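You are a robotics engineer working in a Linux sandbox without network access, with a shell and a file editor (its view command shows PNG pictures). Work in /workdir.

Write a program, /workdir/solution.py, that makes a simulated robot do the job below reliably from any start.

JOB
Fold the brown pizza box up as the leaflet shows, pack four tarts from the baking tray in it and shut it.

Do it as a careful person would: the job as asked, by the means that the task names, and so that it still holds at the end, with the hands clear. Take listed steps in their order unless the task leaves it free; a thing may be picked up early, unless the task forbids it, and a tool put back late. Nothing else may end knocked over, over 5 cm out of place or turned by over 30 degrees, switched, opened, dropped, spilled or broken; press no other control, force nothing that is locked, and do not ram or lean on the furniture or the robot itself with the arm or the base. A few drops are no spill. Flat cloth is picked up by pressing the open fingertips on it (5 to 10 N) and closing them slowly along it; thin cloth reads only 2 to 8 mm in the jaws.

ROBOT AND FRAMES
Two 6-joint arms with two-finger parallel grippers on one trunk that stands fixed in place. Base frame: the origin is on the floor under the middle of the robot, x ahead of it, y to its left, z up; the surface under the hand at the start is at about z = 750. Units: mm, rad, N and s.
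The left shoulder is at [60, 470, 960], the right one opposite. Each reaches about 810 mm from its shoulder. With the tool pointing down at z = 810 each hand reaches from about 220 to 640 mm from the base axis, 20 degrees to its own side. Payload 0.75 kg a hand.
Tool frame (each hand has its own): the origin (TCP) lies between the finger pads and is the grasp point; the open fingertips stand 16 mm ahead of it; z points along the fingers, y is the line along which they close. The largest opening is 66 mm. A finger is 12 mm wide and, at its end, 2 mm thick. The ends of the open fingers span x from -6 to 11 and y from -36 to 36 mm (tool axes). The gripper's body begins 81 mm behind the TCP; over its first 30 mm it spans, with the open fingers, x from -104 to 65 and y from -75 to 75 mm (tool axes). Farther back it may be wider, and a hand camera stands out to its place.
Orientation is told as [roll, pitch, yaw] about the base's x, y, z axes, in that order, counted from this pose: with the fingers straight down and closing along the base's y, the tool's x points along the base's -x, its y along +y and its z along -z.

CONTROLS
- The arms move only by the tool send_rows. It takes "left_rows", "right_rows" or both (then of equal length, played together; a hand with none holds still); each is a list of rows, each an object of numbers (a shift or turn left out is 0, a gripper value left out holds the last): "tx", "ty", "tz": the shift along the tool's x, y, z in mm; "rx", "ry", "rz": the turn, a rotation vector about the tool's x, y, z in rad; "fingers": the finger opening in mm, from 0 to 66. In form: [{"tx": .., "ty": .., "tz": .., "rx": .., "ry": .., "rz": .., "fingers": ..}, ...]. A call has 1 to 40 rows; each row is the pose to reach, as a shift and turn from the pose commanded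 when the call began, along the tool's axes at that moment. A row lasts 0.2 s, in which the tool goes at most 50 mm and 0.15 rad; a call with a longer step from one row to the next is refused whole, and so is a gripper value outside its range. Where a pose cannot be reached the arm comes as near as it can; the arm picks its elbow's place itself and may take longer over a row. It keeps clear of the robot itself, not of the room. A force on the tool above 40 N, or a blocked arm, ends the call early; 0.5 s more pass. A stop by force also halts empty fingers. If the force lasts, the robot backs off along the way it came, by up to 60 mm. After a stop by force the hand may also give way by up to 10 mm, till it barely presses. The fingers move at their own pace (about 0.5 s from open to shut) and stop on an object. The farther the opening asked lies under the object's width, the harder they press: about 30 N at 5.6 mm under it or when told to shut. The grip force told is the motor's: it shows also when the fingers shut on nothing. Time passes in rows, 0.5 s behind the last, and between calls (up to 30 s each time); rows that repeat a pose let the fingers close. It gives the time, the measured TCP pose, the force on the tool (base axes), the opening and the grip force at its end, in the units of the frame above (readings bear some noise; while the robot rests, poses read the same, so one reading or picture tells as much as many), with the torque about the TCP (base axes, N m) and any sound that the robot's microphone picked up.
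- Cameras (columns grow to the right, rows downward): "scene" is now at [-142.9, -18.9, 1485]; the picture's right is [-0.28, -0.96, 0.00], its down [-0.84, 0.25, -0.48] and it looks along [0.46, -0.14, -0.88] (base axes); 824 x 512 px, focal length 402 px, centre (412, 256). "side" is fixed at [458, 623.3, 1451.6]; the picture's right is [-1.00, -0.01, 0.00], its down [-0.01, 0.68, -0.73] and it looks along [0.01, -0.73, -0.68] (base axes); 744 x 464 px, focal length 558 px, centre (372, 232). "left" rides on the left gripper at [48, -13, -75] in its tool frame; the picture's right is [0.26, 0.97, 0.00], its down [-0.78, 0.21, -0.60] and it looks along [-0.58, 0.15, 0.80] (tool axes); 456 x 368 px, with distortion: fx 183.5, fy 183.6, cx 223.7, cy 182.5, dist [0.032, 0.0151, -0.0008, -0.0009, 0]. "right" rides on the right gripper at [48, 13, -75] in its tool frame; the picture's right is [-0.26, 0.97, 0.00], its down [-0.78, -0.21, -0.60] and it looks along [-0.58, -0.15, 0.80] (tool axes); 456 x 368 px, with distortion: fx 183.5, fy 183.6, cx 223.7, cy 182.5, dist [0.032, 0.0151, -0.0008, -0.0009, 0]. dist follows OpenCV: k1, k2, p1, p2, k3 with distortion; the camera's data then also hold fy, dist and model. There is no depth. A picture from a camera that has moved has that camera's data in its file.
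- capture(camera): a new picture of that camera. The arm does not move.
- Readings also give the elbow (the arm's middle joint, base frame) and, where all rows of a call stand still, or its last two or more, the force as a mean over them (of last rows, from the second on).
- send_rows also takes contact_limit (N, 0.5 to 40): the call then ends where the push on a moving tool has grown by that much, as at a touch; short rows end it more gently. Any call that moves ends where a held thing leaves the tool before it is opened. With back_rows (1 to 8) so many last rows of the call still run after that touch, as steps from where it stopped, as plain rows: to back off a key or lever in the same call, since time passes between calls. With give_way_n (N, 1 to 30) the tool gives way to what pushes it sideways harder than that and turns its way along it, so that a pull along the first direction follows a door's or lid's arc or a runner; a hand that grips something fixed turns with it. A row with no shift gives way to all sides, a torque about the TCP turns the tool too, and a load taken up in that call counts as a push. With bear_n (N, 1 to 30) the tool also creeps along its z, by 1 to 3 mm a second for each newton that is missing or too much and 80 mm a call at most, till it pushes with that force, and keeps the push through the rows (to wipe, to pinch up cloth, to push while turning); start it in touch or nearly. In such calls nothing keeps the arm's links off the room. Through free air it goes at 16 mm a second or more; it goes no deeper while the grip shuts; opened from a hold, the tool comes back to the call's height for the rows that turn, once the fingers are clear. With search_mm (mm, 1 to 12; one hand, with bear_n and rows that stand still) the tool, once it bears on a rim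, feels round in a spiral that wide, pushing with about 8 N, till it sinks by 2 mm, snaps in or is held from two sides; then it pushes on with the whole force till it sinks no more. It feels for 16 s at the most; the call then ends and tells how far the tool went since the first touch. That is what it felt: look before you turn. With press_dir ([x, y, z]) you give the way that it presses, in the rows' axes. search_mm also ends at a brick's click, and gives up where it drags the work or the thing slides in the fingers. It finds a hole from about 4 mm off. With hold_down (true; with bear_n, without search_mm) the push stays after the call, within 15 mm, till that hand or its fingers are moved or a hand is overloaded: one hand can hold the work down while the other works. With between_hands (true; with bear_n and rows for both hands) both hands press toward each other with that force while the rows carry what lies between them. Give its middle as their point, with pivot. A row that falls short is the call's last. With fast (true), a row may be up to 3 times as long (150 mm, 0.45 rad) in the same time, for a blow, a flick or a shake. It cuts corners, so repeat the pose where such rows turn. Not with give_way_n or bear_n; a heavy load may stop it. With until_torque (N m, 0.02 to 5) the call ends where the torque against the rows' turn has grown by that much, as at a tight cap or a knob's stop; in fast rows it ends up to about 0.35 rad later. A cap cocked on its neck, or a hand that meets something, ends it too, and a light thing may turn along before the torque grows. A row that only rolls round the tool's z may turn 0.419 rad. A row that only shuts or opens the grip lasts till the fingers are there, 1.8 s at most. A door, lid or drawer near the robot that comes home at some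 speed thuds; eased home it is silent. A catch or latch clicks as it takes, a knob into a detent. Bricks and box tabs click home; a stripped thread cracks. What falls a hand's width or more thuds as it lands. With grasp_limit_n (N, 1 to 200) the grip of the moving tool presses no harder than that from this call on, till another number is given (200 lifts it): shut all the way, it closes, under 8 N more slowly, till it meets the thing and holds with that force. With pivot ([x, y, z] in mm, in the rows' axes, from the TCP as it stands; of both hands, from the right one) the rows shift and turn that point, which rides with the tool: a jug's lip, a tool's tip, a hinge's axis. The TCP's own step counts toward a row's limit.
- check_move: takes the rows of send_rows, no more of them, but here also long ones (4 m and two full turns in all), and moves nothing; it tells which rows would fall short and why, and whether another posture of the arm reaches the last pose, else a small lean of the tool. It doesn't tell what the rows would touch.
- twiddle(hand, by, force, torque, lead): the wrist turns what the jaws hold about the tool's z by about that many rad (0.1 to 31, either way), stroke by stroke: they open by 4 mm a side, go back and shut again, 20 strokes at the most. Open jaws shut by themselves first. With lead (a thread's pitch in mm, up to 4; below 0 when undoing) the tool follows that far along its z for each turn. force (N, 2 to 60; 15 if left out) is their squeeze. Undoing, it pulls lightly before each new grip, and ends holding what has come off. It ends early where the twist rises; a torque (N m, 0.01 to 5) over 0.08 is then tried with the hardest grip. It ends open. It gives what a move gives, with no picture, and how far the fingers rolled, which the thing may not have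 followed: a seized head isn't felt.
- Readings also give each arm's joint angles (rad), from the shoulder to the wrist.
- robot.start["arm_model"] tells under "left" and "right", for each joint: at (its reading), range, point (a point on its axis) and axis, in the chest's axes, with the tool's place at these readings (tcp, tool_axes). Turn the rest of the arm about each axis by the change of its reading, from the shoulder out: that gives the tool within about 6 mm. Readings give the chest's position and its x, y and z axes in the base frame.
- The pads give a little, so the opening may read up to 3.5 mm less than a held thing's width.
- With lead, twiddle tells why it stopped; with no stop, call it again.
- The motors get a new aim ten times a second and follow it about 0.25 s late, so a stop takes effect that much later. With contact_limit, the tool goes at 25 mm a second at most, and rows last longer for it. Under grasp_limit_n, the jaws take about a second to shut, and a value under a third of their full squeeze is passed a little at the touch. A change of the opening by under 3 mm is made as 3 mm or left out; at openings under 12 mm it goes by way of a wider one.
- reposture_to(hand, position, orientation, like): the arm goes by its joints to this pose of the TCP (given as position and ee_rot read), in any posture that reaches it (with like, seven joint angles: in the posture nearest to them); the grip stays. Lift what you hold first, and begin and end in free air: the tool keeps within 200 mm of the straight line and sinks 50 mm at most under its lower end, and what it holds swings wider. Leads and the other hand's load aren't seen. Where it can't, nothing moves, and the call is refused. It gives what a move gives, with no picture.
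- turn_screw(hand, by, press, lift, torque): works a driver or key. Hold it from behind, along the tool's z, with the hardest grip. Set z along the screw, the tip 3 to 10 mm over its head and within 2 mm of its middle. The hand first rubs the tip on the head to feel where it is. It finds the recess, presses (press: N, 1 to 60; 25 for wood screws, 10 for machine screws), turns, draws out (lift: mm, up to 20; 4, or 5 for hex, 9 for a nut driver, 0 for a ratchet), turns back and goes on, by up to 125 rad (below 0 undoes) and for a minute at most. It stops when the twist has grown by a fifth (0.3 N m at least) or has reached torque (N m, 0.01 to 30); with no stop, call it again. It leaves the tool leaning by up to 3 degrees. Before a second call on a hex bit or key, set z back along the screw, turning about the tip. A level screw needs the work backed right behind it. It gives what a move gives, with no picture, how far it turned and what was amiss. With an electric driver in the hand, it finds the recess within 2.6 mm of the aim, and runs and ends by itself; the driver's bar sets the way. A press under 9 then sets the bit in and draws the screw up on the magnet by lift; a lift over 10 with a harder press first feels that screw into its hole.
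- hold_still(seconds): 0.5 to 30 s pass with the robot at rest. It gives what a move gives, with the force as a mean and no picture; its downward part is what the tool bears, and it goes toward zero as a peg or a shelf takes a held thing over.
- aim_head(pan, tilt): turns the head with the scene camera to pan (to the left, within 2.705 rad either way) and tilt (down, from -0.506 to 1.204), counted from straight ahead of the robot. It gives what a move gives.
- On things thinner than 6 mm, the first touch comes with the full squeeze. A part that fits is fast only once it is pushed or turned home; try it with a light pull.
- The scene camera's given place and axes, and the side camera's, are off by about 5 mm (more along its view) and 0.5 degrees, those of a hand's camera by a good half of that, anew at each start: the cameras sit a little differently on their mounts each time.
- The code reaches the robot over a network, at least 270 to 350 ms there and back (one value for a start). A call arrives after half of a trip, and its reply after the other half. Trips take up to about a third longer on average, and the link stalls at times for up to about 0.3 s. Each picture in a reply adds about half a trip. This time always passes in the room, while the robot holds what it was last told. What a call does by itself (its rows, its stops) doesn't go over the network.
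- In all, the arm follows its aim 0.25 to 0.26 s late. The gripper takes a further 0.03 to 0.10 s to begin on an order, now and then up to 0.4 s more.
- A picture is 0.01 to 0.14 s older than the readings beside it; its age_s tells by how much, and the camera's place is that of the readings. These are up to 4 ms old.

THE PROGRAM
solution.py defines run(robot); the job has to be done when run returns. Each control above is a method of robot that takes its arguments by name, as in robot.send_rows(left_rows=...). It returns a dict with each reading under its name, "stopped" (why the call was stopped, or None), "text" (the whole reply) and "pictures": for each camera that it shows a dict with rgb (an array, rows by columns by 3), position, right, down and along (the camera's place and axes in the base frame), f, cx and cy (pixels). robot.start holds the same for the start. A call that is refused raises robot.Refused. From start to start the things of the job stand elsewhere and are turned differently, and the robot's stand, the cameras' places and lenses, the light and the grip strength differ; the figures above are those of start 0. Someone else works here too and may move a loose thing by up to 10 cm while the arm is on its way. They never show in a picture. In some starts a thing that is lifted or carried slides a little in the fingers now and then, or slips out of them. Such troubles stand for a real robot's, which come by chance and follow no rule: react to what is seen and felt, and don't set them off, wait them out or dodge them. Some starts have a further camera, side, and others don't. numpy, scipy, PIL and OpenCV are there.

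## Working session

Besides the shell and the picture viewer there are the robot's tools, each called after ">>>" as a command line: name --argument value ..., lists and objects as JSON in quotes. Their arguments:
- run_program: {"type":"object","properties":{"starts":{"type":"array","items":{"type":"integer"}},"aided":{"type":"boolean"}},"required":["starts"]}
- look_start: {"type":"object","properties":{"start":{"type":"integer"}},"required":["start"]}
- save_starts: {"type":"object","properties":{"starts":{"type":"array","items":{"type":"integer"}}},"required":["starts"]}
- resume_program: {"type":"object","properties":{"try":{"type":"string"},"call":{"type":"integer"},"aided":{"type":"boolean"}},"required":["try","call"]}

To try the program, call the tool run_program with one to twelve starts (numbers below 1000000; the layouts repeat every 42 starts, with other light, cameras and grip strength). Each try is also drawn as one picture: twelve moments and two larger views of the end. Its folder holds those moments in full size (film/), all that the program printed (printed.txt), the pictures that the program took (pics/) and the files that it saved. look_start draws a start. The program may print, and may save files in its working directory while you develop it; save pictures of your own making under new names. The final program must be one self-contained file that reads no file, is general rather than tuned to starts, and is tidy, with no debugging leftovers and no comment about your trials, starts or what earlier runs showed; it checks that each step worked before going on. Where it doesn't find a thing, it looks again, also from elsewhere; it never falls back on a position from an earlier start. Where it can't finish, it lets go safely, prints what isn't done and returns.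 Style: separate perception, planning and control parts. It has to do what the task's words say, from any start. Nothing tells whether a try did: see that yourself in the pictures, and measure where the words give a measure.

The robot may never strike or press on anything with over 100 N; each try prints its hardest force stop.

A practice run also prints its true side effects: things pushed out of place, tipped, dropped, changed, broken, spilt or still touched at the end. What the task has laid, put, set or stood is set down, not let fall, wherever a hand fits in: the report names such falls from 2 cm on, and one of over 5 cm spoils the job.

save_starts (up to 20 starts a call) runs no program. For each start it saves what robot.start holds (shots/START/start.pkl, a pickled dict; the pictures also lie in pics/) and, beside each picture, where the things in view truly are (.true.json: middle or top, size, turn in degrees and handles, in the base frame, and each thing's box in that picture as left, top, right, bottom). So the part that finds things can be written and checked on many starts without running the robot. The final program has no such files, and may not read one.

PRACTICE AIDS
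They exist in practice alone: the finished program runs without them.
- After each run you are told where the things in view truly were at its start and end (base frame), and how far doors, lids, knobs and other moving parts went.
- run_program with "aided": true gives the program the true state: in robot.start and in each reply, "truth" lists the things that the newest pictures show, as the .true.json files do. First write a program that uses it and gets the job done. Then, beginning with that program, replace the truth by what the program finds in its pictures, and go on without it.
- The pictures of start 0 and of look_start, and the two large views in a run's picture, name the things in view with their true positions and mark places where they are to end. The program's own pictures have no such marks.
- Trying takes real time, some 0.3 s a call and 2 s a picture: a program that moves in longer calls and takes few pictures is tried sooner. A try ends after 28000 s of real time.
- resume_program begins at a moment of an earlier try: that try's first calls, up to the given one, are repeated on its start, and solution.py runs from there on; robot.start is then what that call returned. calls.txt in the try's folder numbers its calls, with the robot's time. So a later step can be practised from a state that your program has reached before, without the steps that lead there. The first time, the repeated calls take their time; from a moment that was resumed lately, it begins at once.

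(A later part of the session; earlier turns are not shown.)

```bash
cd /workdir && sed -n 470,1000p solution.py
```

```text
        bent = {name: angle + by for (name, angle), by in zip(shape.folds.items(), x[6:])}
        return pivot @ twist(x) @ inv(pivot) @ seen_at, bent

    def across(x):
        place, bent = state(x)
        maps = (place @ np.array(list(panel_frames(bent).values())))[outline.panels]
        points = np.einsum('nij,nj->ni', maps[:, :3, :3], outline.points) + maps[:, :3, 3]
        return np.sum(view.project(points) * outline.normals, 1)

    for reach in reaches:
        outline = box_outline(view, *state(change))
        if len(outline.panels) < 12:
            return None
        offsets, found = find_edges(view, outline.pixels, outline.normals, reach, card_to_ground)
        step, information, left = robust_step(slopes(across, change), offsets, found,
                                              max(0.8, reach / 4), prior, change)
        change = change + step
    matched = found & (np.abs(left) < 1.5)
    lit = brightness(view.sample(outline.pixels[:, None] + outline.normals[:, None] * [[[-3], [3]]]))
    hidden = lit[:, 1] < 0.65 * np.median(lit[:, 0])
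    total = np.linalg.inv(information + prior)
    place, bent = state(change)
    return Fit(place, Shape(bent, total[6:, 6:]), np.linalg.inv(total[:6, :6]) - prior[:6, :6],
               int(matched.sum()), int((~matched & ~hidden).sum()), change[:6] @ prior[:6, :6] @ change[:6])


class Calibration:
    """A Kalman filter over an arm's joint offsets (6), its tool offset (6) and the box's place (x, y, z, yaw)."""
    STRAY = np.diag(np.square([0.8, 0.8, 0.8, 0.25, 0.25, 0.25]))

    def __init__(self, chain, mount):
        self.chain, self.mount = chain, mount
        self.state = np.r_[np.zeros(14), TABLE, 0]
        self.doubt = np.diag(np.square([0.5, 1, 1.5, 2.5, 2.5, 3, 10, 10, 6, 2, 2, 2, 0, 0, 1.5, 0]))
        home = chain.frame(chain.zero)
        self.correct(lambda x: (self.tool(chain.zero, x) - home)[:3, 3], np.eye(3) * 5.0 ** 2)

    def tool(self, joints, state=None):
        state = self.state if state is None else state
        return self.chain.frame(joints + np.radians(state[:6])) @ twist(state[6:12])

    def joints(self, tool, near):
        """The joint readings at which the tool truly is at this frame, and what they miss it by."""
        offsets = np.radians(self.state[:6])
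        joints, miss = self.chain.solve(tool @ inv(twist(self.state[6:12])), near + offsets)
        return joints - offsets, miss

    def remount(self, mount):
        """Takes a better place of the camera on the tool; where the looks so far have put the camera, it stays."""
        self.state[6:12] = untwist(twist(self.state[6:12]) @ self.mount @ inv(mount))
        self.mount = mount

    def box(self, state=None):
        state = self.state if state is None else state
        return shift(*state[12:15]) @ turn(z=state[15])

    def expect_box(self, frame, spread, spread_turn):
        loose = [12, 13, 15]
        self.state[loose] = frame[0, 3], frame[1, 3], heading(frame)
        self.doubt[loose] = self.doubt[:, loose] = 0
        self.doubt[loose, loose] = np.square([spread, spread, spread_turn])

    def box_from_tool(self, joints, state=None):
        return inv(self.tool(joints, state)) @ self.box(state)

    def predict(self, joints):
        """The box in the camera's frame, and the covariance of that as a twist about the tool."""
        now = self.box_from_tool(joints)
        jacobian = slopes(lambda x: untwist(self.box_from_tool(joints, x) @ inv(now)), self.state)
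        return inv(self.mount) @ now, jacobian @ self.doubt @ jacobian.T + self.STRAY

    def update(self, joints, fit):
        seen = self.mount @ fit.seen_at
        noise = np.linalg.inv(fit.information + 1e-5 * np.eye(6)) + self.STRAY
        self.correct(lambda x: untwist(self.box_from_tool(joints, x) @ inv(seen)), noise)

    def correct(self, error, noise):
        state = self.state
        for _ in range(3):
            jacobian = slopes(error, state)
            gain = self.doubt @ jacobian.T @ np.linalg.inv(jacobian @ self.doubt @ jacobian.T + noise)
            state = self.state - gain @ (error(state) + jacobian @ (self.state - state))
        self.state = state
        self.doubt = self.doubt - gain @ jacobian @ self.doubt
        self.doubt = (self.doubt + self.doubt.T) / 2


TART_RADIUS, TART_HEIGHT, TART_TOP = 25.5, 20.0, TABLE + 24


def yellowness(colour):
    lesser = np.minimum(colour[..., 0], colour[..., 1])
    return (lesser - colour[..., 2]) / (lesser + colour[..., 2] + 20)


def level_map(view, camera, image, corner, size, height, gap):
    """An image resampled on a level grid of the base frame: the grid, its values and where the picture shows it."""
    grid = np.dstack([*np.mgrid[:size[0]:gap, :size[1]:gap], np.zeros(np.ceil(np.divide(size, gap)).astype(int))])
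    grid += (*corner, height)
    points = apply(inv(camera), grid)
    return grid, view.sample(view.project(points), image), view.shows(points)


def find_tarts(view, camera):
    """The middles of the tarts' tops, clearest first: discs that are yellower than what is round them."""
    grid, yellow, shown = level_map(view, camera, yellowness(view.image), (210, -480), (490, 860), TART_TOP, 2)
    radius = np.hypot(*np.mgrid[-17:18, -17:18]) * 2

    def mean(kernel):
        kernel = (kernel / kernel.sum()).astype(np.float32)
        share = cv2.filter2D(shown.astype(np.float32), -1, kernel, borderType=cv2.BORDER_CONSTANT)
        return cv2.filter2D(yellow * shown, -1, kernel, borderType=cv2.BORDER_CONSTANT) / (share + 0.01), share

    (disc, share), (ring, _) = mean(radius < TART_RADIUS - 2), mean((radius > TART_RADIUS + 1) & (radius < 34))
    score, tarts = (disc - ring) * (share > 0.7), []
    while score.max() > 0.145:
        best = np.unravel_index(score.argmax(), score.shape)
        tarts.append(grid[best])
        score[np.linalg.norm(grid - grid[best], axis=-1) < 1.6 * TART_RADIUS] = 0
    return tarts


def pastry_to_ground(inner, outer):
    return (warmth(inner) - warmth(outer)) / 0.12


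def fit_tart(view, camera, middle):
    """The middle of a tart's top, from its rim in a near picture; None if the rim is unclear."""
    outward = np.array([(cos(a), sin(a), 0) for a in range(0, 360, 6)])
    back, offset = inv(camera), np.zeros(3)
    along = np.cross((0, 0, 1), outward) @ camera[:3, :3]

    def rim(x):
        return apply(back, middle + (x[0], x[1], 0) + outward * (TART_RADIUS + x[2]))

    for reach in (8, 5, 3):
        pixels, normals, _ = view.normals(rim(offset), along, outward @ camera[:3, :3])
        offsets, found = find_edges(view, pixels, normals, reach, pastry_to_ground)
        found &= view.shows(rim(offset), 5)
        jacobian = slopes(lambda x: np.sum(view.project(rim(x)) * normals, 1), offset)
        step, _, left = robust_step(jacobian, offsets, found, max(1.5, reach / 3), np.diag([0.02, 0.02, 0.5]), offset)
        offset += step
    return middle + (offset[0], offset[1], 0) if (found & (np.abs(left) < 2.5)).mean() > 0.4 else None


def table_edge(view):
    """The x of the table's front edge: the farthest long line at which the picture darkens toward the robot."""
    grid, light, shown = level_map(view, view.frame, tint(view)[1], (180, -700), (260, 1000), TABLE, 2)
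    rise = np.median((light[6:] - light[:-6]) / (light[6:] + 0.05) * shown[6:] * shown[:-6], axis=1)
    return grid[:-6, 0, 0][rise > 0.12].max(initial=grid[0, 0, 0])


# ==========================================================================
# Planning: places and steps, in the box frame unless said otherwise
# ==========================================================================

# A tip frame, the opening, the force to push with and how far along the tool's y that force acts.
Step = namedtuple('Step', 'tip fingers push lever', defaults=(None, np.zeros(3), 0.0))
PRESS, HARDEST_PRESS, HOVER, OVER_LID = 14.0, 35.0, 70.0, 280.0

PARKS = {'left': shift(300, 420, 980) @ turn(z=-15) @ DOWN, 'right': shift(280, -580, 1030) @ turn(z=-20) @ DOWN}
LOW_VIEW = shift(-20, -120, 140) @ turn(z=90) @ DOWN
HIGH_VIEW = shift(10, -115, OVER_LID) @ turn(z=-90) @ DOWN
WALL_VIEW = shift(10, -40, 150) @ turn(z=60) @ DOWN
PACKING_VIEW = shift(-10, 0, 150) @ turn(z=60) @ DOWN
RIDGE_VIEW = shift(-70, 90, 130) @ turn(x=-25) @ DOWN
SURVEYS = {
    'right': [shift(0, -130, 140) @ turn(z=90) @ DOWN,
              shift(-130, -150, 110) @ turn(x=30) @ DOWN,
              shift(-30, -40, 140) @ turn(z=-70) @ turn(x=30) @ DOWN,
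              shift(-70, -60, 90) @ turn(z=90) @ turn(x=35) @ DOWN],
    'left': [shift(0, 150, 140) @ turn(x=-20) @ turn(z=-90) @ DOWN,
             RIDGE_VIEW,
             shift(-30, 110, 110) @ turn(x=-35) @ turn(z=-50) @ DOWN]}


def downward(force):
    return np.array([0, 0, -force])


def above(tip, rises, fingers=None):
    return [Step(shift(z=rise) @ tip, fingers) for rise in rises]


def behind(tip, distances, fingers=None):
    return [Step(tip @ shift(z=-distance), fingers) for distance in distances]


def pressing(tip, forces):
    return [Step(tip, None, downward(force)) for force in forces]


def between(start, end, count):
    """Folds on the way from one set to another."""
    return [{**start, **{name: start.get(name, 0.0) * (1 - share) + angle * share for name, angle in end.items()}}
            for share in np.linspace(0, 1, count)]


def rest_after(angle):
    """Where a crease comes to rest after it was held at this angle."""
    return 0.64 * angle - 6.5


# ---- where the box is worked on (base frame) ----

SEARCH_MIDDLE = shift(420, -240, TABLE)  # the middle of the right hand's part of the table


def first_station(box, edge):
    """The nearest place where the flat blank's near side lies on the table and within reach."""
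    x = np.clip(box[0, 3], max(edge + 160, 420), max(edge + 160, 500))
    y = np.clip(box[1, 3], -420, math.sqrt(max(450 ** 2 - (x - 60) ** 2, 140 ** 2)) - 470)
    return shift(x, y, TABLE) @ turn(z=heading(box))


def folding_station(edge, tarts):
    x = np.clip(edge + 150, 420, 465)
    return shift(x, min(-290 - 0.7 * (x - 420), min(tart[1] for tart in tarts) - 280), TABLE)


def over_lid(tip, bearing):
    """Tip frames above the standing lid, the nearest to this one first: more upright, then nearer to the shoulder."""
    raised = shift(z=max(TABLE + OVER_LID - tip[2, 3], 0)) @ tip
    upright = shift(*raised[:3, 3]) @ turn(z=heading(raised @ DOWN)) @ DOWN
    return ([blend(raised, upright, share) for share in (0, 0.3, 0.6, 1)]
            + [shift(-back * cos(bearing), -back * sin(bearing)) @ upright for back in range(25, 250, 25)])


def shared_station(edge, tarts):
    """A place that both hands reach, clear of the tarts."""
    x = np.clip(edge + 100, 365, np.clip(edge + 75, 402, 412))
    return shift(x, np.clip(min(tart[1] for tart in tarts) - 210, -213 - 0.75 * (402 - x), -205), TABLE)


# ---- the walls ----

def crease_frame(name):
    """A panel's crease in the flat blank's coordinates, with y toward the panel."""
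    panel = PANELS[name]
    return shift(*panel.crease) @ turn(z=math.degrees(math.atan2(panel.axis[1], panel.axis[0])))


DRAG_GRIP = shift(-30, -20, CARD) @ turn(z=90) @ DOWN
CARRY_GRIP = crease_frame('near side') @ shift(z=CARD / 2) @ turn(x=-5) @ shift(z=WALL - 16) @ DOWN

# What is folded by pinching: each hinge's share of the fold, its crease and length, how far in
# from the crease a fingertip may press, the angle that it should rest at and the angle to bend it to.
Flap = namedtuple('Flap', 'hinges crease length inset rest goal')
FLAPS = {
    'near side': Flap({'near side': 1}, crease_frame('near side'), WALL, 54, 83, 156),
    'far side': Flap({'far side': 1}, crease_frame('far side'), WALL, 54, 83, 156),
    'inner wall': Flap({'top': 0.08, 'inner': 0.92}, shift(0, 145.5), 46.0, 42, 84, 172),
    'front wall': Flap({'front': 1}, crease_frame('front'), 54.5, 54, 25, 76),
}
DRAGS = (5.0, 8.0, 2.0)


def folded(flap, angle):
    return {hinge: share * angle for hinge, share in flap.hinges.items()}


# The hand's yaw on each ear before it is folded, which leaves the wrist room to twist it.
EARS = {'far back ear': 90, 'near back ear': -90, 'near front ear': 90, 'far front ear': -90}
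EAR_PUSHES, EAR_TILTS = (3.0, 4.0, 2.0), (0.0, 1.5, 3.5)


def ear_grip(name, folds, tilt=0.0, radius=30.0, depth=15.0):
    """The tip frame that holds an ear by its faces from above.  A tilt presses the box's other end on the table."""
    side = PANELS[name].parent
    x, y = PANELS[side].crease[0], PANELS[name].crease[1]
    upright = shift(x, y + math.copysign(radius, y), WALL - depth) @ turn(z=EARS[name]) @ DOWN
    ear = panel_frames(folds | {side: np.clip(folds[side], 80, 84)})[name]
    grip = ear @ inv(panel_frames({side: 90})[name]) @ upright
    return shift(0, y) @ turn(x=math.copysign(tilt, y)) @ shift(0, -y) @ grip


class Pinch:
    """Steps for folding a flap whose parent panel lies on the table: the inner fingertip presses on
    the parent, inset from the crease, while the outer one works the flap.  On a low flap the whole hand also
    drags inward, which relieves the inner fingertip.  The crease frame lies on the table with y toward the flap."""
    GAP, SQUEEZE, LEVEL, FIRM = 6.0, 7.0, -3.0, 23.0

    def __init__(self, flap, flipped, angle, drag=0.0):
        self.crease, self.length, self.goal, self.angle = flap.crease, flap.length, flap.goal, angle
        self.drag = drag if angle < 40 else 0.0
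        self.reach = flap.length * cos(min(angle, 90)) + CARD / 2 * sin(angle)
        self.inset = min(flap.inset, OPEN - self.reach - self.GAP)
        self.flip = turn(z=180 * flipped)
        self.sign = -1 if flipped else 1
        self.reached, self.way_back = angle, []

    def step(self, roll, width, press=PRESS, rise=0.0, drag=0.0):
        tilt = width * sin(roll) + CARD
        anchor = shift(0, -self.inset, CARD - min(tilt, 0) + 3.2 * sin(max(roll, 0)) + rise)
        tip = self.crease @ anchor @ turn(x=roll) @ shift(0, width / 2) @ DOWN @ self.flip
        push = self.crease[:3, :3] @ (0, -drag, -press)
        return Step(tip, width, push, -self.sign * width / 2 * np.clip(tilt, -1, 1))

    def above(self, height):
        return self.step(0, OPEN, 0, height).tip

    def rolls(self):
        return [self.step(roll, 50).tip for roll in range(0, 49, 4)]

    def near(self, roll):
        return [self.step(roll, OPEN, 0, rise) for rise in (40, 18, 9, 7)]

    def land(self, roll):
        return ([self.step(roll, OPEN, 0, rise) for rise in (4, 2, 0.5)]
                + [self.step(roll, OPEN, press) for press in (5, 10, PRESS)])

    def nip(self):
        return self.reach + self.inset - self.SQUEEZE

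    def anchor(self, tip, width):
        """Takes over where the fingers, at this tip frame and opening, have nipped the flap's edge."""
        inner = apply(inv(self.crease) @ tip, (0, -self.sign * width / 2, 0))[1]
        self.inset = max(width - self.reach + 0.095 * self.length * sin(self.angle), 4)
        self.crease = self.crease @ shift(y=inner + self.inset)

    def stuck(self, roll):
        """The opening and the flap's angle at this roll, if the nipped edge sticks on the outer finger."""
        depth = self.length * sin(self.angle)
        rise = min(depth + self.inset * sin(roll), self.length)
        width = math.sqrt(self.length ** 2 - rise ** 2) + self.inset * cos(roll) - 0.095 * depth
        return width, roll + math.degrees(math.asin(rise / self.length))

    def lift(self, start, end):
        """Rolls the hand about the firmly pressed inner tip, with the grip left as it is."""
        self.reached, self.way_back = self.stuck(end)[1], np.linspace((end, self.stuck(end)[0]), (20, OPEN), 5)
        return [self.step(roll, self.stuck(roll)[0], self.FIRM, drag=self.drag)._replace(fingers=None)
                for roll in np.linspace(start, end, int((end - start) / 2) + 2)[1:]]

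    def fold(self, roll):
        """The nipped edge sticks on the outer finger while the hand rolls about the inner tip.  Once the
        flap is steep enough to slide on the finger, the outer tip sweeps it round the crease."""
        stuck, goal, sweeps = self.stuck, self.goal, self.goal > 115
        end = next((now for now in np.arange(roll + 2, 46) if stuck(now)[1] > (now + 55 if sweeps else goal)), 46)
        rolls = np.linspace(roll + 2, end, int((end - roll) / 4.5) + 2)
        steps = [self.step(now, stuck(now)[0], drag=self.drag) for now in rolls]
        if self.angle < 40:
            steps = [step._replace(fingers=max(stuck(end)[0] - self.SQUEEZE, 0)) for step in steps]
        last, self.reached = (end, stuck(end)[0]), stuck(end)[1]
        if end == 46 or not sweeps:
            self.way_back = np.linspace(last, (min(end, 20), OPEN), 6)
            return steps
        radius = min(0.6 * self.length, 0.62 * self.inset)

        def on_arc(at):
            x, z = self.inset + radius * cos(at) + CARD / 2 * sin(at), radius * sin(at) - CARD * cos(at)
            return math.degrees(math.atan2(z, x)), math.hypot(x, z)

        path = list(np.linspace(last, on_arc(115), int((46 - end) / 2.5) + 5)[1:])
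        path += [on_arc(at) for at in np.linspace(115, goal, 9)[1:]]
        self.reached, self.way_back = goal, [on_arc(at) for at in np.linspace(goal, 100, 6)]
        return steps + [self.step(*place) for place in path]

    def release(self, opening):
        """The hand eases off and rolls back before it lifts, as a steeply rolled tip may have dug into the card."""
        steps = [self.step(*self.way_back[0], PRESS / 2)._replace(fingers=None)] * 2
        for roll, width in self.way_back[1:]:
            opening = min(width, opening + 6)
            steps.append(self.step(roll, opening, PRESS / 2))
        steps += [self.step(roll, opening, 0, rise)._replace(fingers=None) for rise in (2, 8, 15)]
        for share in np.linspace(0, 1, 5)[1:]:
            steps.append(self.step(roll * (1 - 0.4 * share), opening + (OPEN - opening) * share, 0, 16 + 8 * share))
        return steps + [self.step(0.45 * roll, OPEN, 0, 45), self.step(0.3 * roll, OPEN, 0, 70)]


class RollOver:
    """The left hand's steps for rolling the inner wall over the ears while the box is held down.  The hand leans
    outward: its lower fingertip pushes the front wall upright, then the upper one presses the inner wall round."""
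    UPRIGHT, OUTER, INNER, TORQUE, PLACE = 88.0, 35.0, 30.0, 130.0, -58.0
    HOOKED = {'front': UPRIGHT, 'top': 52, 'inner': 88}

    def __init__(self, folds):
        self.folds = folds

    def hand(self, lower_tip, width, lean, back=0.0):
        return shift(*lower_tip) @ turn(x=-lean) @ shift(self.PLACE, -width / 2, back) @ DOWN

    def wall_push(self, angle, torque=0.0, gap=0.0, back=0.0):
        wall = panel_frames({'front': angle})['front']
        lean = np.interp(angle, (40, self.UPRIGHT), (45, 32))
        tip = self.hand(apply(wall, (0, 91.5 + self.OUTER, 0)) + (0, gap, 0), OPEN, lean, back)
        return Step(tip, OPEN, wall[:3, 2] * torque / self.OUTER, OPEN / 2)

    def approach(self):
        return [self.wall_push(self.folds['front'], 0, 22, back) for back in (75, 40, 15, 0, 0)]

    def raise_wall(self):
        start = self.folds['front']
        return [self.wall_push(start, 0, 10)] + [self.wall_push(angle, min(3.5 * (angle - start), self.TORQUE))
                                                 for angle in np.linspace(start, self.UPRIGHT, 12)]

    def wall_turn(self, share, clear=0.0):
        folds = between({**self.folds, 'front': self.UPRIGHT}, self.HOOKED, 101)[round(100 * share)]
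        upper = apply(panel_frames(folds)['inner'], (0, 146.4 + self.INNER, 0))
        lean, span = 32, 94 - upper[1]
        lower = upper + (0, span, -span * sin(lean) / cos(lean))
        push = np.array([0, np.interp(share, (0, 0.6), (-4, -1)), np.interp(share, (0, 0.4, 1), (0, -7, -11))])
        width = span / cos(lean) + clear
        return Step(self.hand(lower, width, lean), width, push, -width / 2 * min(3 * share, 1))

    def reach_over(self):
        return [self.wall_turn(0, clear) for clear in (20, 15, 10, 5)]

    def turn_over(self, start, end):
        return [self.wall_turn(share) for share in np.linspace(start, end, 7)]

    @staticmethod
    def release(tip):
        way = ((30, 0), (36, 10), (42, 30), (55, 60), (OPEN, 90))
        return [Step(tip @ shift(z=-back), width) for width, back in way]


PIN = shift(0, -45, CARD) @ turn(x=15) @ turn(z=90) @ DOWN
WALL_LOCKED = {'front': 90, 'top': 84, 'inner': 96, 'near side': 89, 'far side': 89,
               'near front ear': 90, 'far front ear': 90}
WALL_HOOKED = WALL_LOCKED | {'top': 24, 'inner': 127}
WALL_SPRUNG = {'front': 53, 'top': 33, 'inner': 83}


def on_ridge(box, edge, farthest):
    """The left hand's tip frame on the front wall's ridge, over the table so that the box does not tip."""
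    return shift(np.clip(edge + 15 - box[0, 3], -55, farthest), 75, 49) @ turn(x=-40) @ DOWN


def astride(width, height, gap=0.0):
    """The right hand astride the front wall, with the outer fingertip this gap outside it."""
    return Step(shift(56, 93 + gap - width / 2, height) @ turn(y=13) @ DOWN, width)


# ---- the lid ----

FRONT_GRIP = shift(45, 88.5, 18) @ DOWN
SIDE_GRIP = shift(-86.5, 33, 30) @ turn(x=-45) @ turn(z=-90) @ DOWN
LID_BENT, LID_STANDING, LID_LAID_BACK = {'back': 52, 'lid': 74}, {'back': 46, 'lid': 40}, {'back': 42, 'lid': 25}

# Twists of a panel on the lid, best first: where along its crease the hand holds it,
# the hand's lean along that crease and the angle to bend it to.
Twist = namedtuple('Twist', 'name place lean goal')
TWISTS = {'far wing': [Twist('far wing', -281, 57, 154), Twist('far wing', -279, 74, 120)],
          'near wing': [Twist('near wing', -283, -62, 154)],
          'flap': [Twist('flap', 0, 0, 100)]}
LEAST_REST = {'far wing': 80, 'near wing': 80, 'flap': 40}


def tipping(angles):
    """Steps that tip the box backward by its front wall, so that the back wall bends against the table."""
    hinge = shift(0, -91.5, CARD / 2)
    return [Step(hinge @ turn(x=angle) @ inv(hinge) @ FRONT_GRIP, None, downward(min(5, angle / 5)))
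            for angle in angles]


def tab_grip(how, flipped, folds, radius=27.0):
    """The tip frame that holds a wing or the flap by its faces, this far from its crease."""
    crease = panel_frames(folds)['lid'] @ shift(0, how.place) @ crease_frame(how.name) @ shift(z=CARD / 2)
    return (crease @ turn(x=folds.get(how.name, 0.0) - 90) @ shift(z=radius) @ turn(y=how.lean)
            @ DOWN @ turn(z=180 * flipped))


def twisting(how, flipped, folds):
    """Tip frames that bend a wing or the flap, and those that bring it back to where it rests."""
    bent = {how.name: how.goal} | (LID_LAID_BACK if how.name == 'flap' else {})
    rested = between(folds, bent, 11)[1] | {how.name: rest_after(how.goal)}
    return [[tab_grip(how, flipped, each) for each in way]
            for way in (between(folds, bent, 24), between(folds | bent, rested, 10))]


# ---- shutting ----

SHUT = {'back': 89, 'lid': 93, 'flap': 87}
AJAR = {'back': 87, 'lid': 81, 'flap': 88}
HALF_SHUT = {'back': 90, 'lid': 68}
LID_LET_GO = between({'back': 44, 'lid': 38, 'flap': 55}, {'back': 60, 'lid': 62}, 6) + [HALF_SHUT, AJAR, SHUT]
SHUTTING_X = -20.0
FRONT_VIEW = shift(-25, 150, 105) @ turn(y=-12) @ turn(x=-18) @ turn(z=-90) @ DOWN


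def on_lid(flipped, back, lid, lean, gap, along=55.0, width=OPEN, forward=0.0, down=0.0):
    """A step with one fingertip on the lid, this far along it from its crease, and the other behind the back wall."""
    spot = apply(panel_frames({'back': back, 'lid': lid})['lid'], (SHUTTING_X, -139.5 - along, 0))
    tip = shift(*spot) @ shift(0, -gap) @ turn(x=lean) @ shift(0, -width / 2 - 1) @ turn(z=180 * flipped) @ DOWN
    return Step(tip, width, np.array([0, forward, -down]))


def lowering(flipped, folds):
    """Steps that push the back wall upright, which keeps the wings off the ears,
    and then bring the lid down till its flap hangs before the front wall."""
    back, lid = folds['back'], min(folds['lid'], 44)
    way = np.array([(back, lid, 52, 25, 20, 26, 0, 0), (back, lid, 52, 0, 20, 26, 0, 0),
                    (70, lid + 6, 54, -2, 18, 28, 2.5, 0), (90, lid + 9, 54, -3, 18, 30, 4.5, 0.5),
                    (90, 58, 45, -3, 38, 50, 4.5, 2), (90, 68, 37, -3, 55, OPEN, 3, 3)])
    return [on_lid(flipped, *(a + share * (b - a))) for a, b in zip(way, way[1:]) for share in np.linspace(0, 1, 6)[1:]]


def lid_press(flipped, angle, force):
    """Steps that press the lid down to this angle, while the rear fingertip keeps the box from sliding back."""
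    lean, gap = 37 - (angle - 68) * 0.85, np.interp(angle, (68, 82), (-7, -10.5))
    return [on_lid(flipped, 90, angle, lean, gap, forward=1.5, down=force)] * 3


def box_stop(y, z):
    """The left hand's shut fingertips before the front wall, with the hand leaning away from the lid."""
    return Step(shift(SHUTTING_X, y + 2, z) @ turn(x=-38) @ DOWN, 0.0)


def fence(y, z, push=0.0):
    """The narrow side of the left hand's shut fingers as a nearly upright fence that begins at this place."""
    tip = shift(SHUTTING_X, y, z) @ turn(y=-18) @ turn(x=-24) @ shift(y=5) @ turn(z=-90) @ DOWN
    return Step(tip, 0.0, np.array([0, -push, 0]))


def guiding(folds):
    """Steps that lead before the hanging flap's edge, and those that push it in over the front wall."""
    z = max(apply(panel_frames(folds)['flap'], (0, -350, 0))[2] - 8, WALL + 22)
    way = [(104, z, 0), (97, z - 3, 1), (91, z - 7, 2), (91, z - 7, 2), (84, z - 11, 2.5), (79, z - 14, 3),
           (76, z - 16, 3), (76, z - 16, 3), (76, 63, 3), (76, 58, 3), (76, 58, 3)]
    return [fence(y, z) for y in (135, 120, 114, 114)], [fence(*place) for place in way]


# ---- the tarts ----

TARTS = 4
TART_PLACES = [(-31, -25), (31, -25), (31, 36), (-31, 36)]
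TART_IN_BOX = CARD + TART_HEIGHT
TART_CARRIED, TART_OVER_WALL = TART_HEIGHT + 32, TART_HEIGHT + 60


def tart_grip(middle, yaw, lean=0.0):
```

```bash
cd /workdir && sed -n 1135,1560p solution.py
```

```text
        lever = self.distance(tool[:3, 3] - 150 * tool[:3, 2])
        sag = np.array([0, 0.041 * lever, 5.5, 0.5, 1, 0])
        friction = np.array([3, 3.5, 2.5, 4.5, 4, 5]) + np.array([0, 0.48, 0.5, 0, 0, 0]) * np.abs(sag - 1000 * give)
        return (self.way * friction - sag) / 1000

    def tip_jacobian(self, joints, lever=0.0):
        tool, jacobian = self.chain.forward(joints)
        return jacobian[:3] + np.cross(jacobian[3:].T, tool[:3, :3] @ (TIP[:3, 3] + (0, lever, 0))).T

    def give(self, joints, force, lever=0.0):
        """How far the joints give when the fingertips push with this force."""
        return self.tip_jacobian(joints, lever).T @ force / 1000 / self.STIFFNESS

    def command(self, joints, step):
        """The pose to send so that the joints come to these angles and the tips press as asked."""
        self.way = np.clip(self.way + (joints - self.aim) / 0.002, -1, 1)
        self.aim = joints
        give = self.give(joints, step.push, step.lever)
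        return self.chain.frame(joints + self.trim + self.lag(joints, give) + give)

    def settle(self):
        """In free air, gives the arm an absolute command, from which rows can be counted."""
        self.command_absolutely(self.command(self.joints(), Step(None)))

    def unwind(self, tip):
        """In free air, goes to a tip frame by the joints, out of whatever posture the arm is in."""
        joints = self.posture(tip)
        self.command_absolutely(self.command(joints, Step(None)), like=np.insert(joints, 2, 0).tolist())

    def command_absolutely(self, target, **options):
        """Beside the other hand this may be refused; then rows lead there from the command that the pose suggests."""
        angles = Rotation.from_matrix((target @ DOWN)[:3, :3]).as_euler('xyz')
        try:
            self.reply = self.robot.reposture_to(hand=self.name, position=target[:3, 3].tolist(),
                                                 orientation=angles.tolist(), **options)
            self.in_step = not self.reply['stopped']
            self.sent = target if self.in_step else self.read_pose()
        except self.robot.Refused:
            joints = self.joints()
            give = self.give(joints, -np.array(self.reading('force')))
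            self.sent, self.in_step = self.chain.frame(joints + self.lag(joints, give) + give), False
            self.send([(target, None)], {})

    def true_up(self):
        """In free air, adds to the next commands what the joints fell short by."""
        short = np.clip(self.aim - self.joints(), -0.015, 0.015)
        self.way = np.clip(self.way + short / 0.002 * (self.way * short > 0), -1, 1)
        self.trim = self.trim + short

    def hold_to(self, step, slack=2.0):
        """Repeats a step, each time with what the joints fell short by, till the tips are there."""
        for _ in range(4):
            if np.linalg.norm((self.tip() - self.box @ step.tip)[:3, 3]) < slack:
                break
            self.true_up()
            self.work([step] * 2)

    def correct_push(self, force, slack):
        """In contact, adds to the next commands what the push lacks of this force; False if that is within slack."""
        lacking = force + np.array(self.reading('force'))
        if np.linalg.norm(lacking) < slack:
            return False
        self.trim = self.trim + self.give(self.aim, 0.8 * lacking)
        return True

    def load(self):
        """The upward force on the fingertips, and where it acts along the tool's y."""
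        axes, force = self.tip()[:3, :3], np.array(self.reading('force'))
        torque = np.array(self.reading('ft_torque')) * 1000 - np.cross(axes @ TIP[:3, 3], force)
        return force[2], -torque @ axes[:, 0] / max(force[2], 3)

    def follow(self, steps, **options):
        """Runs the steps; where the grip merely lost what it pinched, it goes on with the rest."""
        rows = []
        for step in steps:
            joints, miss = self.solve(step.tip, self.aim)
            if miss > 2:
                raise Failure(f'a pose is out of the {self.name} arm\'s reach')
            target = self.command(joints, step)
            rows += [(target, step.fingers)]
        while rows:
            rows = self.send(rows, options)

    def work(self, steps, **options):
        """Runs steps that are given in the frame of the box, as this arm's camera last saw it."""
        self.follow([step._replace(tip=self.box @ step.tip, push=self.box[:3, :3] @ step.push) for step in steps],
                    **options)

    def send(self, rows, options):
        """Sends the first rows in one call and returns those that are still to do."""
        spread, last = [], self.sent
        for target, fingers in rows:
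            change = untwist(inv(last) @ target)
            count = math.ceil(max(np.linalg.norm(change[:3]) / 48, np.linalg.norm(change[3:]) / 8.4, 1e-6))
            spread += [(blend(last, target, (i + 1) / count), fingers) for i in range(count)]
            last = target
        now = spread[:40]
        message = []
        for target, fingers in now:
            change = untwist(inv(self.sent) @ target)
            row = dict(zip(('tx', 'ty', 'tz', 'rx', 'ry', 'rz'), [*change[:3], *np.radians(change[3:])]))
            message.append({**row, **({} if fingers is None else {'fingers': np.clip(fingers, 0, OPEN)})})
        message = [{key: float(value) for key, value in row.items()} for row in message]
        if 'bear_n' in options:
            way = unit(self.tip_jacobian(self.aim) @ self.give(self.aim, downward(1.0)))
            options = options | {'press_dir': (way @ self.sent[:3, :3]).tolist(), 'bear_n': -options['bear_n'] * way[2]}
            self.in_step = False
        self.reply = self.robot.send_rows(**{self.name + '_rows': message}, **options)
        self.clicked = self.clicked or 'click' in self.reply['text']
        reason = self.reply['stopped'] or ('out of reach' in self.reply['text'] and 'short of its goal')
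        if not reason:
            self.sent = now[-1][0]
            return spread[40:]
        self.heed_stop()
        lost = 'left the tool' in reason
        if not lost or self.taken_at is not None:
            self.aim, self.taken_at = self.joints(), None if lost else self.taken_at
            raise (Failure if self.reply['stopped'] else Cramped)(f'the {self.name} arm was {reason}')
        done = int(reason.split('row')[1].split()[0])
        if 'bear_n' not in options:
            self.command_absolutely(now[done - 1][0])
        return spread[min(done, len(spread) - 1):]

    def heed_stop(self):
        """A stop leaves both arms commanded to where they are; the other one is sent back to its command."""
        self.sent, self.in_step = self.read_pose(), False
        if self.other.sent is not None:
            self.other.reply = self.reply
            self.other.command_absolutely(self.other.sent)

    def route(self, tip, fingers=None):
        """Steps along the straight line to a tip frame, turning the way that the wrist allows."""
        goal = self.posture(tip)
        if goal is None:
            raise Failure(f'a pose is out of the {self.name} arm\'s reach')
        begin, start = self.aim, self.tip(self.aim)
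        turns = [self.tip(begin + share * (goal - begin)) for share in np.linspace(0, 1, 9)]
        angle = sum(np.linalg.norm(untwist(inv(a) @ b)[3:]) for a, b in zip(turns, turns[1:]))
        count = math.ceil(max(np.linalg.norm(tip[:3, 3] - start[:3, 3]) / self.ROW_SHIFT, angle / self.ROW_TURN, 1))
        steps, (low, high) = [], self.chain.limits.T
        for share in np.arange(1, count + 1) / count:
            joints = begin + share * (goal - begin)
            frame = pose(self.tip(joints)[:3, :3], start[:3, 3] + share * (tip[:3, 3] - start[:3, 3]))
            steps.append(Step(self.tip(np.clip(self.solve(frame, joints)[0], low + 0.05, high - 0.05)), fingers))
        return steps + steps[-1:]

    def travel(self, tip, fingers=None):
        self.trim = np.zeros(6)
        for _ in range(3):
            if not self.in_step:
                self.settle()
            self.follow(self.route(tip, fingers))
            off = untwist(inv(tip) @ self.tip())
            if np.linalg.norm(off[:3]) < 20 and np.linalg.norm(off[3:]) < 5:
                return
            self.in_step = False
        raise Failure(f'the {self.name} arm does not get to its place')

    def grip(self, widths, **options):
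        rows = [(self.sent, width) for width in widths]
        while rows:
            rows = self.send(rows, options)

    def wait(self, seconds):
        self.reply = self.robot.hold_still(seconds=seconds)
        if self.reply['stopped']:
            self.heed_stop()


# ==========================================================================
# Control: keeping track of the things on the table
# ==========================================================================

class Bench:
    """What is known of the table, the box and the tarts, and the moves and looks that keep it up to date."""
    HEAD_POSES = ((0.0, 0.92), (-0.35, 1.05), (0.35, 1.05))

    def __init__(self, robot):
        self.robot = robot
        self.right, self.left = Arm(robot, 'right'), Arm(robot, 'left')
        self.right.other, self.left.other = self.left, self.right
        self.box, self.shape = SEARCH_MIDDLE, Shape()
        self.guesses, self.last_guesses, self.guess_doubt = [{}], [{}], 0.0
        self.setbacks, self.sweeps = 0, dict.fromkeys(FLAPS, 0)
        self.edge, self.station, self.tarts, self.tray_places, self.packed = None, None, [], [], []

    @property
    def folds(self):
        return self.shape.folds

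    def angle(self, *names):
        return sum(self.folds.get(name, 0.0) for name in names)

    def level_box(self):
        return shift(*self.box[:3, 3]) @ turn(z=heading(self.box))

    def lid_stands(self):
        return any(folds.get('back', 0) > 15 for folds in [self.folds] + self.guesses)

    def expect(self, guesses, doubt=10.0):
        """Notes the folds that the coming action may leave; the next look finds out which it did."""
        self.guesses = self.last_guesses = list(guesses)
        self.guess_doubt = doubt

    def lid_folds(self):
        return {name: self.angle(name) for name in ('back', 'lid')}

    def doubt_lid(self):
        """Allows for a standing lid that was knocked backward or forward."""
        if self.lid_stands():
            guesses = [self.lid_folds() | guess for guess in self.guesses]
            self.expect(guess | {'back': guess['back'] + by} for by in (-20, 20, 0) for guess in guesses)

    def move(self, arm, tip, fingers=OPEN):
        """Travels to a tip frame of the base frame, over the lid's top where the lid is in the way."""
        ends = [arm.tip(arm.aim), tip]
        if self.lid_stands() and min(apply(inv(self.box), end[:3, 3])[1] for end in ends) < -40:
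            for end in ends:
                ways = over_lid(end, arm.bearing(end[:3, 3]))
                frame = next((way for way in ways if arm.room([way]) > 0.1), end)
                if min(np.abs(untwist(inv(each) @ frame)).max() for each in ends) > 3:
                    arm.travel(frame, fingers)
        arm.travel(tip, fingers)

    def park(self, arm):
        tip = arm.tip(arm.aim)
        lifted = shift(z=TABLE + 130 - tip[2, 3]) @ tip
        if tip[2, 3] < TABLE + 120 and arm.room([lifted]) > 0:
            arm.travel(lifted)
        try:
            if np.abs(untwist(inv(tip) @ PARKS[arm.name])).max() > 10:
                self.move(arm, PARKS[arm.name])
        except Cramped:
            arm.unwind(PARKS[arm.name])

    def let_go(self, arm):
        """Puts back a tart that is still held.  Else it eases off, opens the fingers
        a little unless they are shut on nothing, and backs off along them."""
        place, arm.taken_at = arm.taken_at, None
        if place is not None and arm.reading('width') > 1.4 * TART_RADIUS:
            put(arm, [shift(z=TABLE + TART_OVER_WALL - end[2, 3]) @ end for end in (arm.tip(), place)] + [place])
        tip, width = arm.tip(), min(arm.reading('width') + 22, OPEN) * (arm.reading('width') > 1)
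        arm.trim = np.zeros(6)
        if arm.sent is not None and tip[2, 3] < TABLE + OVER_LID - 20:
            away = [step for step in behind(tip, (10, 30, 60)) if arm.solve(step.tip, arm.aim)[1] < 1]
            arm.follow([Step(tip)] * 2 + [Step(tip, width)] * 3 + away)

    def scene_views(self):
        for pan, tilt in self.HEAD_POSES:
            self.robot.aim_head(pan=pan, tilt=tilt)
            yield View(self.robot.capture(camera='scene')['pictures']['scene'])

    def scan(self, turned=49):
        """Finds the box, which may have turned by so much, the table's edge and the loose tarts from the head."""
        for view in self.scene_views():
            found = [search_box(view, view.frame, self.level_box(), {**self.folds, **guess}, 200, turned)
                     for guess in (self.guesses[0], self.guesses[-1])[:len(self.guesses)]]
            box, score = max(found, key=lambda each: each[1])
            if score > 0.35:
                self.box, self.edge = box, self.edge or table_edge(view)
                self.note_tarts(view)
                if self.tarts or self.packed:
                    return
        raise Failure('the box or the tarts were not found')

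    def note_tarts(self, view):
        loose = [tart for tart in find_tarts(view, view.frame) if beside_box(self.box, tart)]
        self.tarts = loose[:max(TARTS - len(self.packed), 0)]

    def find_loose_tarts(self):
        for view in self.scene_views():
            self.note_tarts(view)
            if len(self.tarts) + len(self.packed) >= TARTS:
                return
            self.park(self.right)
        if not self.tarts:
            raise Failure('no more tarts were found')

    def match(self, arm, view, box, spread, guesses):
        """The best fit of the box to a hand's picture, starting from this frame; None if it is poor."""
        calibration = arm.calibration
        if spread:
            calibration.expect_box(box, spread, spread / 3)
        seen_at, doubt = calibration.predict(arm.joints())
        fit = max((fit_box(view, seen_at, inv(calibration.mount), doubt, self.shape.guessing(guess, self.guess_doubt))
                   for guess in guesses), key=clarity)
        return fit if fit and fit.matched >= max(25, 1.3 * fit.missed) and fit.surprise < 60 else None

    def rematch(self, arm, view, spread, poor):
        """After a poor fit: an earlier look may have settled on the wrong folds, or the box may have slid far."""
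        fit = self.match(arm, view, self.box, spread, self.last_guesses)
        if clarity(fit) > 0.25:
            return fit
        found, _ = search_box(view, arm.camera(), self.level_box(), self.folds | self.guesses[-1], 126, 35)
        fit = self.match(arm, view, found, 12, self.guesses)
        return fit if clarity(fit) > clarity(poor) else self.match(arm, view, self.box, max(spread, 3), self.guesses)

    def look(self, arm, spread=8.0):
        """Measures the box from where the hand is.  It may have slid by spread since the last look."""
        view = arm.picture()
        fit = self.match(arm, view, self.box, spread, self.guesses)
        if clarity(fit) < -0.25:
            fit = self.rematch(arm, view, spread, fit)
        if fit is None:
            raise Failure('the box is not where it was expected')
        arm.calibration.update(arm.joints(), fit)
        self.box = arm.box = arm.camera() @ fit.seen_at
        self.shape, self.guesses = fit.shape, [{}]

    def hover(self, arm, place, spread=8.0, fingers=OPEN):
        """Goes to a tip frame of the box frame and looks, again if the box has moved."""
        for _ in range(3):
            self.move(arm, self.box @ place, fingers)
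            self.look(arm, spread)
            off = untwist(inv(self.box @ place) @ arm.tip())
            if np.linalg.norm(off[:3]) < 40 and np.linalg.norm(off[3:]) < 12:
                return

    def overview(self, spread=15.0):
        place = HIGH_VIEW if self.lid_stands() else LOW_VIEW
        places = (shift(0, -back) @ place for back in range(0, 200, 40))
        self.hover(self.right, next((p for p in places if self.right.room([self.box @ p]) > 0), place), spread)

    def survey(self, arm):
        """Views of the box at rest from several sides, which calibrate the arm."""
        spread = 20
        for place in SURVEYS[arm.name]:
            if arm.posture(self.box @ place) is not None:
                with suppress(Cramped):
                    self.move(arm, self.box @ place)
                    self.look(arm, spread)
                    spread = 0

    def clear_hands(self):
        for arm in (self.left, self.right):
            self.let_go(arm)
        for arm in (self.left, self.right):
            self.park(arm)

    def start_afresh(self):
        """Clears the hands and finds the box again, with less trust in what is known after each setback."""
        self.clear_hands()
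        if self.setbacks == 2:
            self.doubt_lid()
        self.scan(49 if self.setbacks < 4 else 175)
        self.overview(20)

    def flip_for(self, tips):
        """Which way round the right hand has more room along the tip frames that tips(flipped) gives."""
        return max((False, True), key=lambda flip: min(self.right.room([self.box @ tip for tip in tips(flip)]), 0.5))


# ==========================================================================
# Control: moving the box
# ==========================================================================

def drag(bench, goal):
    """Slides the flat blank with both fingertips pressed on its floor."""
    arm = bench.right
    bench.hover(arm, shift(z=HOVER) @ DRAG_GRIP)
    start = bench.level_box()
    way = (goal - start)[:2, 3] * 1.1
    shares = [0, *np.linspace(0, 1, int(np.linalg.norm(way) / 12) + 2), 1, 1]
    arm.follow(above(start @ DRAG_GRIP, (40, 15, 5))
               + [Step(shift(*way * share) @ start @ DRAG_GRIP, OPEN, downward(9)) for share in shares]
               + above(shift(*way) @ start @ DRAG_GRIP, (5, 30, 70, 110, 110)))
    bench.box = shift(*way * 0.85) @ start
    bench.overview()


def carry(bench, goal):
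    """Slides and turns the box by its raised near side."""
    arm = bench.right
    bench.hover(arm, shift(z=HOVER) @ CARRY_GRIP)
    start = bench.level_box()
    arm.follow(above(start @ CARRY_GRIP, (40, 15, 0, 0), 50.0) + [Step(start @ CARRY_GRIP, 0.0)], grasp_limit_n=200)
    way, angle = (goal - start)[:2, 3], heading(inv(start) @ goal)
    shares = np.linspace(0, 1, int(max(np.linalg.norm(way) / 15, abs(angle) / 4)) + 2)
    bench.box = shift(*way) @ start @ turn(z=angle)
    bench.expect([{'near side': bench.angle('near side')}])
    end = bench.box @ CARRY_GRIP
    arm.follow([Step(shift(*way * share) @ start @ turn(z=angle * share) @ CARRY_GRIP) for share in shares]
               + [Step(end), Step(end, 30.0), Step(end, 30.0)] + above(end, (5, 30)) + above(end, (70, 70), OPEN))
    bench.overview()


def bring(bench, goal, slack):
    """Brings the box to within slack of a frame on the table, or nearer once a stage has failed twice."""
    slack = slack if bench.setbacks < 2 else 12
    for _ in range(4):
        walled = bench.angle('near side') > 65
        if np.linalg.norm((goal - bench.box)[:2, 3]) < slack and (
                not walled or abs(heading(inv(bench.box) @ goal)) < slack / 3):
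            return
        (carry if walled else drag)(bench, goal)
    raise Failure('the box does not slide to its place')


# ==========================================================================
# Control: folding the walls
# ==========================================================================

def settle_press(arm, step):
    """Repeats a pressing step till the push is straight down and as strong as it should be."""
    for _ in range(4):
        if not arm.correct_push(downward(PRESS + 2), 3.5):
            return
        arm.work([step])


def level_tips(arm, plan, roll):
    """Rolls the pressing hand up till its inner fingertip just takes the load off the outer one; returns that roll."""
    rising = False
    for _ in range(16):
        settle_press(arm, plan.step(roll, OPEN))
        inner_bears = -plan.sign * arm.load()[1] > 0.3 * OPEN
        if inner_bears and rising:
            break
        rising = not inner_bears
        roll = max(roll + (0.3 if rising else -1.2), -6)
        arm.work([plan.step(roll, OPEN)])
    return roll


def prise(bench, plan):
    """The first stroke on a flat flap, which gives the outer fingertip only its thickness to hold on to.
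```

```bash
cd /workdir && sed -n 1559,1690p solution.py; for s in 34 35 37 38 41 221; do echo == $s; grep -n -i "force on the tool\|stopped" runs/093_start$s/calls.txt | cut -c1-160 | head -3; done; head -3 runs/093_start34/calls.txt | cut -c1-200
```

```text
def prise(bench, plan):
    """The first stroke on a flat flap, which gives the outer fingertip only its thickness to hold on to.
    Returns whether the edge was held to the end."""
    arm = bench.right
    arm.work(plan.near(plan.LEVEL))
    arm.true_up()
    arm.work(plan.land(plan.LEVEL), grasp_limit_n=10)
    roll = level_tips(arm, plan, plan.LEVEL)
    arm.work([plan.step(roll, OPEN, press) for press in (19, plan.FIRM, plan.FIRM)])
    arm.grip([OPEN - 4, plan.nip()])
    plan.anchor(inv(arm.box) @ arm.tip(), arm.reading('width'))
    arm.work(plan.lift(roll, 4))
    arm.grip([plan.nip() - 8] * 2, grasp_limit_n=15)
    arm.work(plan.lift(4, 27))
    held = arm.reading('grasp_force') > 3
    arm.work(plan.release(arm.reading('width')))
    return held


def pinch(bench, plan):
    """One stroke that folds a raised flap farther."""
    arm, roll = bench.right, -0.5
    arm.work(plan.near(roll))
    arm.true_up()
    arm.work(plan.land(roll), grasp_limit_n=12 if plan.angle < 40 else 16)
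    settle_press(arm, plan.step(roll, OPEN))
    if plan.angle < 40:
        arm.grip([OPEN - 4, plan.nip()])
        plan.anchor(inv(arm.box) @ arm.tip(), arm.reading('width'))
    arm.work(plan.fold(roll), bear_n=PRESS - 3 * (bench.setbacks % 2))
    if plan.reached >= plan.goal:
        arm.wait(6)
    arm.work(plan.release(arm.reading('width')))


def crease(bench, name, station):
    """Folds a flap that lies on the table till it rests at its angle, or nearly so after several full sweeps.
    After a stroke that gained nothing, the next one drags with another force."""
    flap, corner = FLAPS[name], 6.0 * (name == 'front wall')
    misses, lifted = 0, False

    def angle():
        return max(bench.angle(*flap.hinges), 0)

    def plan(flip):
        return Pinch(flap, flip, angle() + corner, DRAGS[misses % len(DRAGS)])

    for _ in range(20):
        if angle() >= flap.rest * np.interp(bench.sweeps[name], (1, 2, 4, 8), (1, 0.975, 0.95, 0.85)):
            return
        bring(bench, station(), 25 if name == 'near side' else 50)
        flipped = bench.flip_for(lambda flip: plan(flip).rolls())
        bench.hover(bench.right, plan(flipped).above(HOVER + 3 * corner))
        stroke, before = plan(flipped), angle()
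        bench.expect([folded(flap, before)])
        if before < 7 and not lifted:
            lifted = prise(bench, stroke)
        else:
            lifted = False
            pinch(bench, stroke)
        bench.sweeps[name] += stroke.reached >= flap.goal
        bench.expect(folded(flap, rest) for rest in np.linspace(before, rest_after(stroke.reached), 4))
        bench.overview()
        misses += not lifted and angle() < before + 4
    raise Failure(f'the {name} does not stay up')


def twist_ear(bench, name, push, goal=150.0):
    """Takes an ear by its faces, twists it past its place, and lets go where it comes to rest.
    A light push and tilt keep the box from turning along; what it does turn, the ear lacks."""
    def grip(angle, tilted=False):
        tilt = np.interp(angle, (start, start + 15, goal), EAR_TILTS) if tilted else 0.0
        return ear_grip(name, bench.folds | {name: angle}, tilt)

    arm, start, rest = bench.right, bench.angle(name), rest_after(goal)
    bench.move(arm, arm.box @ shift(z=45) @ grip(start), 44.0)
    bench.expect({name: angle} for angle in (start, 45, rest))
    arm.work(above(grip(start), (20, 5, 0, 0)) + [Step(grip(start), 0.0)], grasp_limit_n=20)
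    arm.work([Step(grip(angle, True), None, downward(push)) for angle in np.linspace(start, goal, 20)[1:]])
    arm.wait(4)
    held, before = arm.reading('width') > 1, bench.box
    arm.work([Step(grip(angle, True)) for angle in np.linspace(goal, rest, 8)[1:]] + [Step(grip(rest, True), 24.0)]
             + above(grip(rest), (0, 10)) + above(grip(rest), (30, 55), OPEN))
    if held:
        bench.expect([{name: angle} for angle in ((start, rest - 3) if start < 40 else (rest - 3,))], 2)
    bench.overview()
    likely = max(rest_after(goal - abs(heading(inv(before) @ bench.box))) - 3, start)
    if held and abs(bench.angle(name) - likely) > 6:
        bench.expect([{name: likely}], 2)
        bench.overview(2)


def pin_down(arm):
    """Pins the box's floor to the table with shut fingertips."""
    arm.travel(arm.box @ shift(z=80) @ PIN, 0.0)
    arm.work(above(PIN, (40, 18, 9, 7)))
    arm.true_up()
    arm.work(above(PIN, (4, 1)) + pressing(PIN, (5, 10, PRESS)))
    settle_press(arm, *pressing(PIN, [PRESS]))


def turn_over(bench):
    """While the right hand pins the box, the left raises the front wall and hooks the inner wall down."""
    left, right = bench.left, bench.right
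    bench.hover(left, RollOver(bench.folds).approach()[0].tip, 0)
    bench.hover(right, shift(0, -45, 100) @ turn(z=90) @ DOWN)
    pin_down(right)
    bench.look(left)
    plan = RollOver(bench.folds)
    bench.expect([{}, WALL_SPRUNG], 6)
    left.work(plan.approach())
    left.true_up()
    left.work(plan.raise_wall())
    left.hold_to(plan.raise_wall()[-1])
    left.work(plan.reach_over())
    for shares in ((0, 0.5), (0.5, 1)):
        left.work(plan.turn_over(*shares))
        left.hold_to(plan.wall_turn(shares[1]), 3)
    left.grip([plan.wall_turn(1).fingers - 7] * 2)
    right.work(pressing(PIN, (9, 4)) + above(PIN, (2, 10, 40, 80)))


def squeeze_wall(bench):
    """The right hand takes over from the left and holds the inner wall lightly against the front wall."""
    left, right = bench.left, bench.right
    right.travel(right.box @ WALL_VIEW, OPEN)
    bench.expect([WALL_HOOKED], 3)
    bench.look(right)
    bench.expect([WALL_SPRUNG], 6)
    right.travel(right.box @ astride(56, 95, 23).tip, 56.0)
    right.work([astride(56, height, 23) for height in (80, 68, 68)])
    right.true_up()
== 34
== 35
== 37
== 38
== 41
== 221
1 0.9 s reposture_to
2 3.7 s send_rows
3 4.8 s reposture_to
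```

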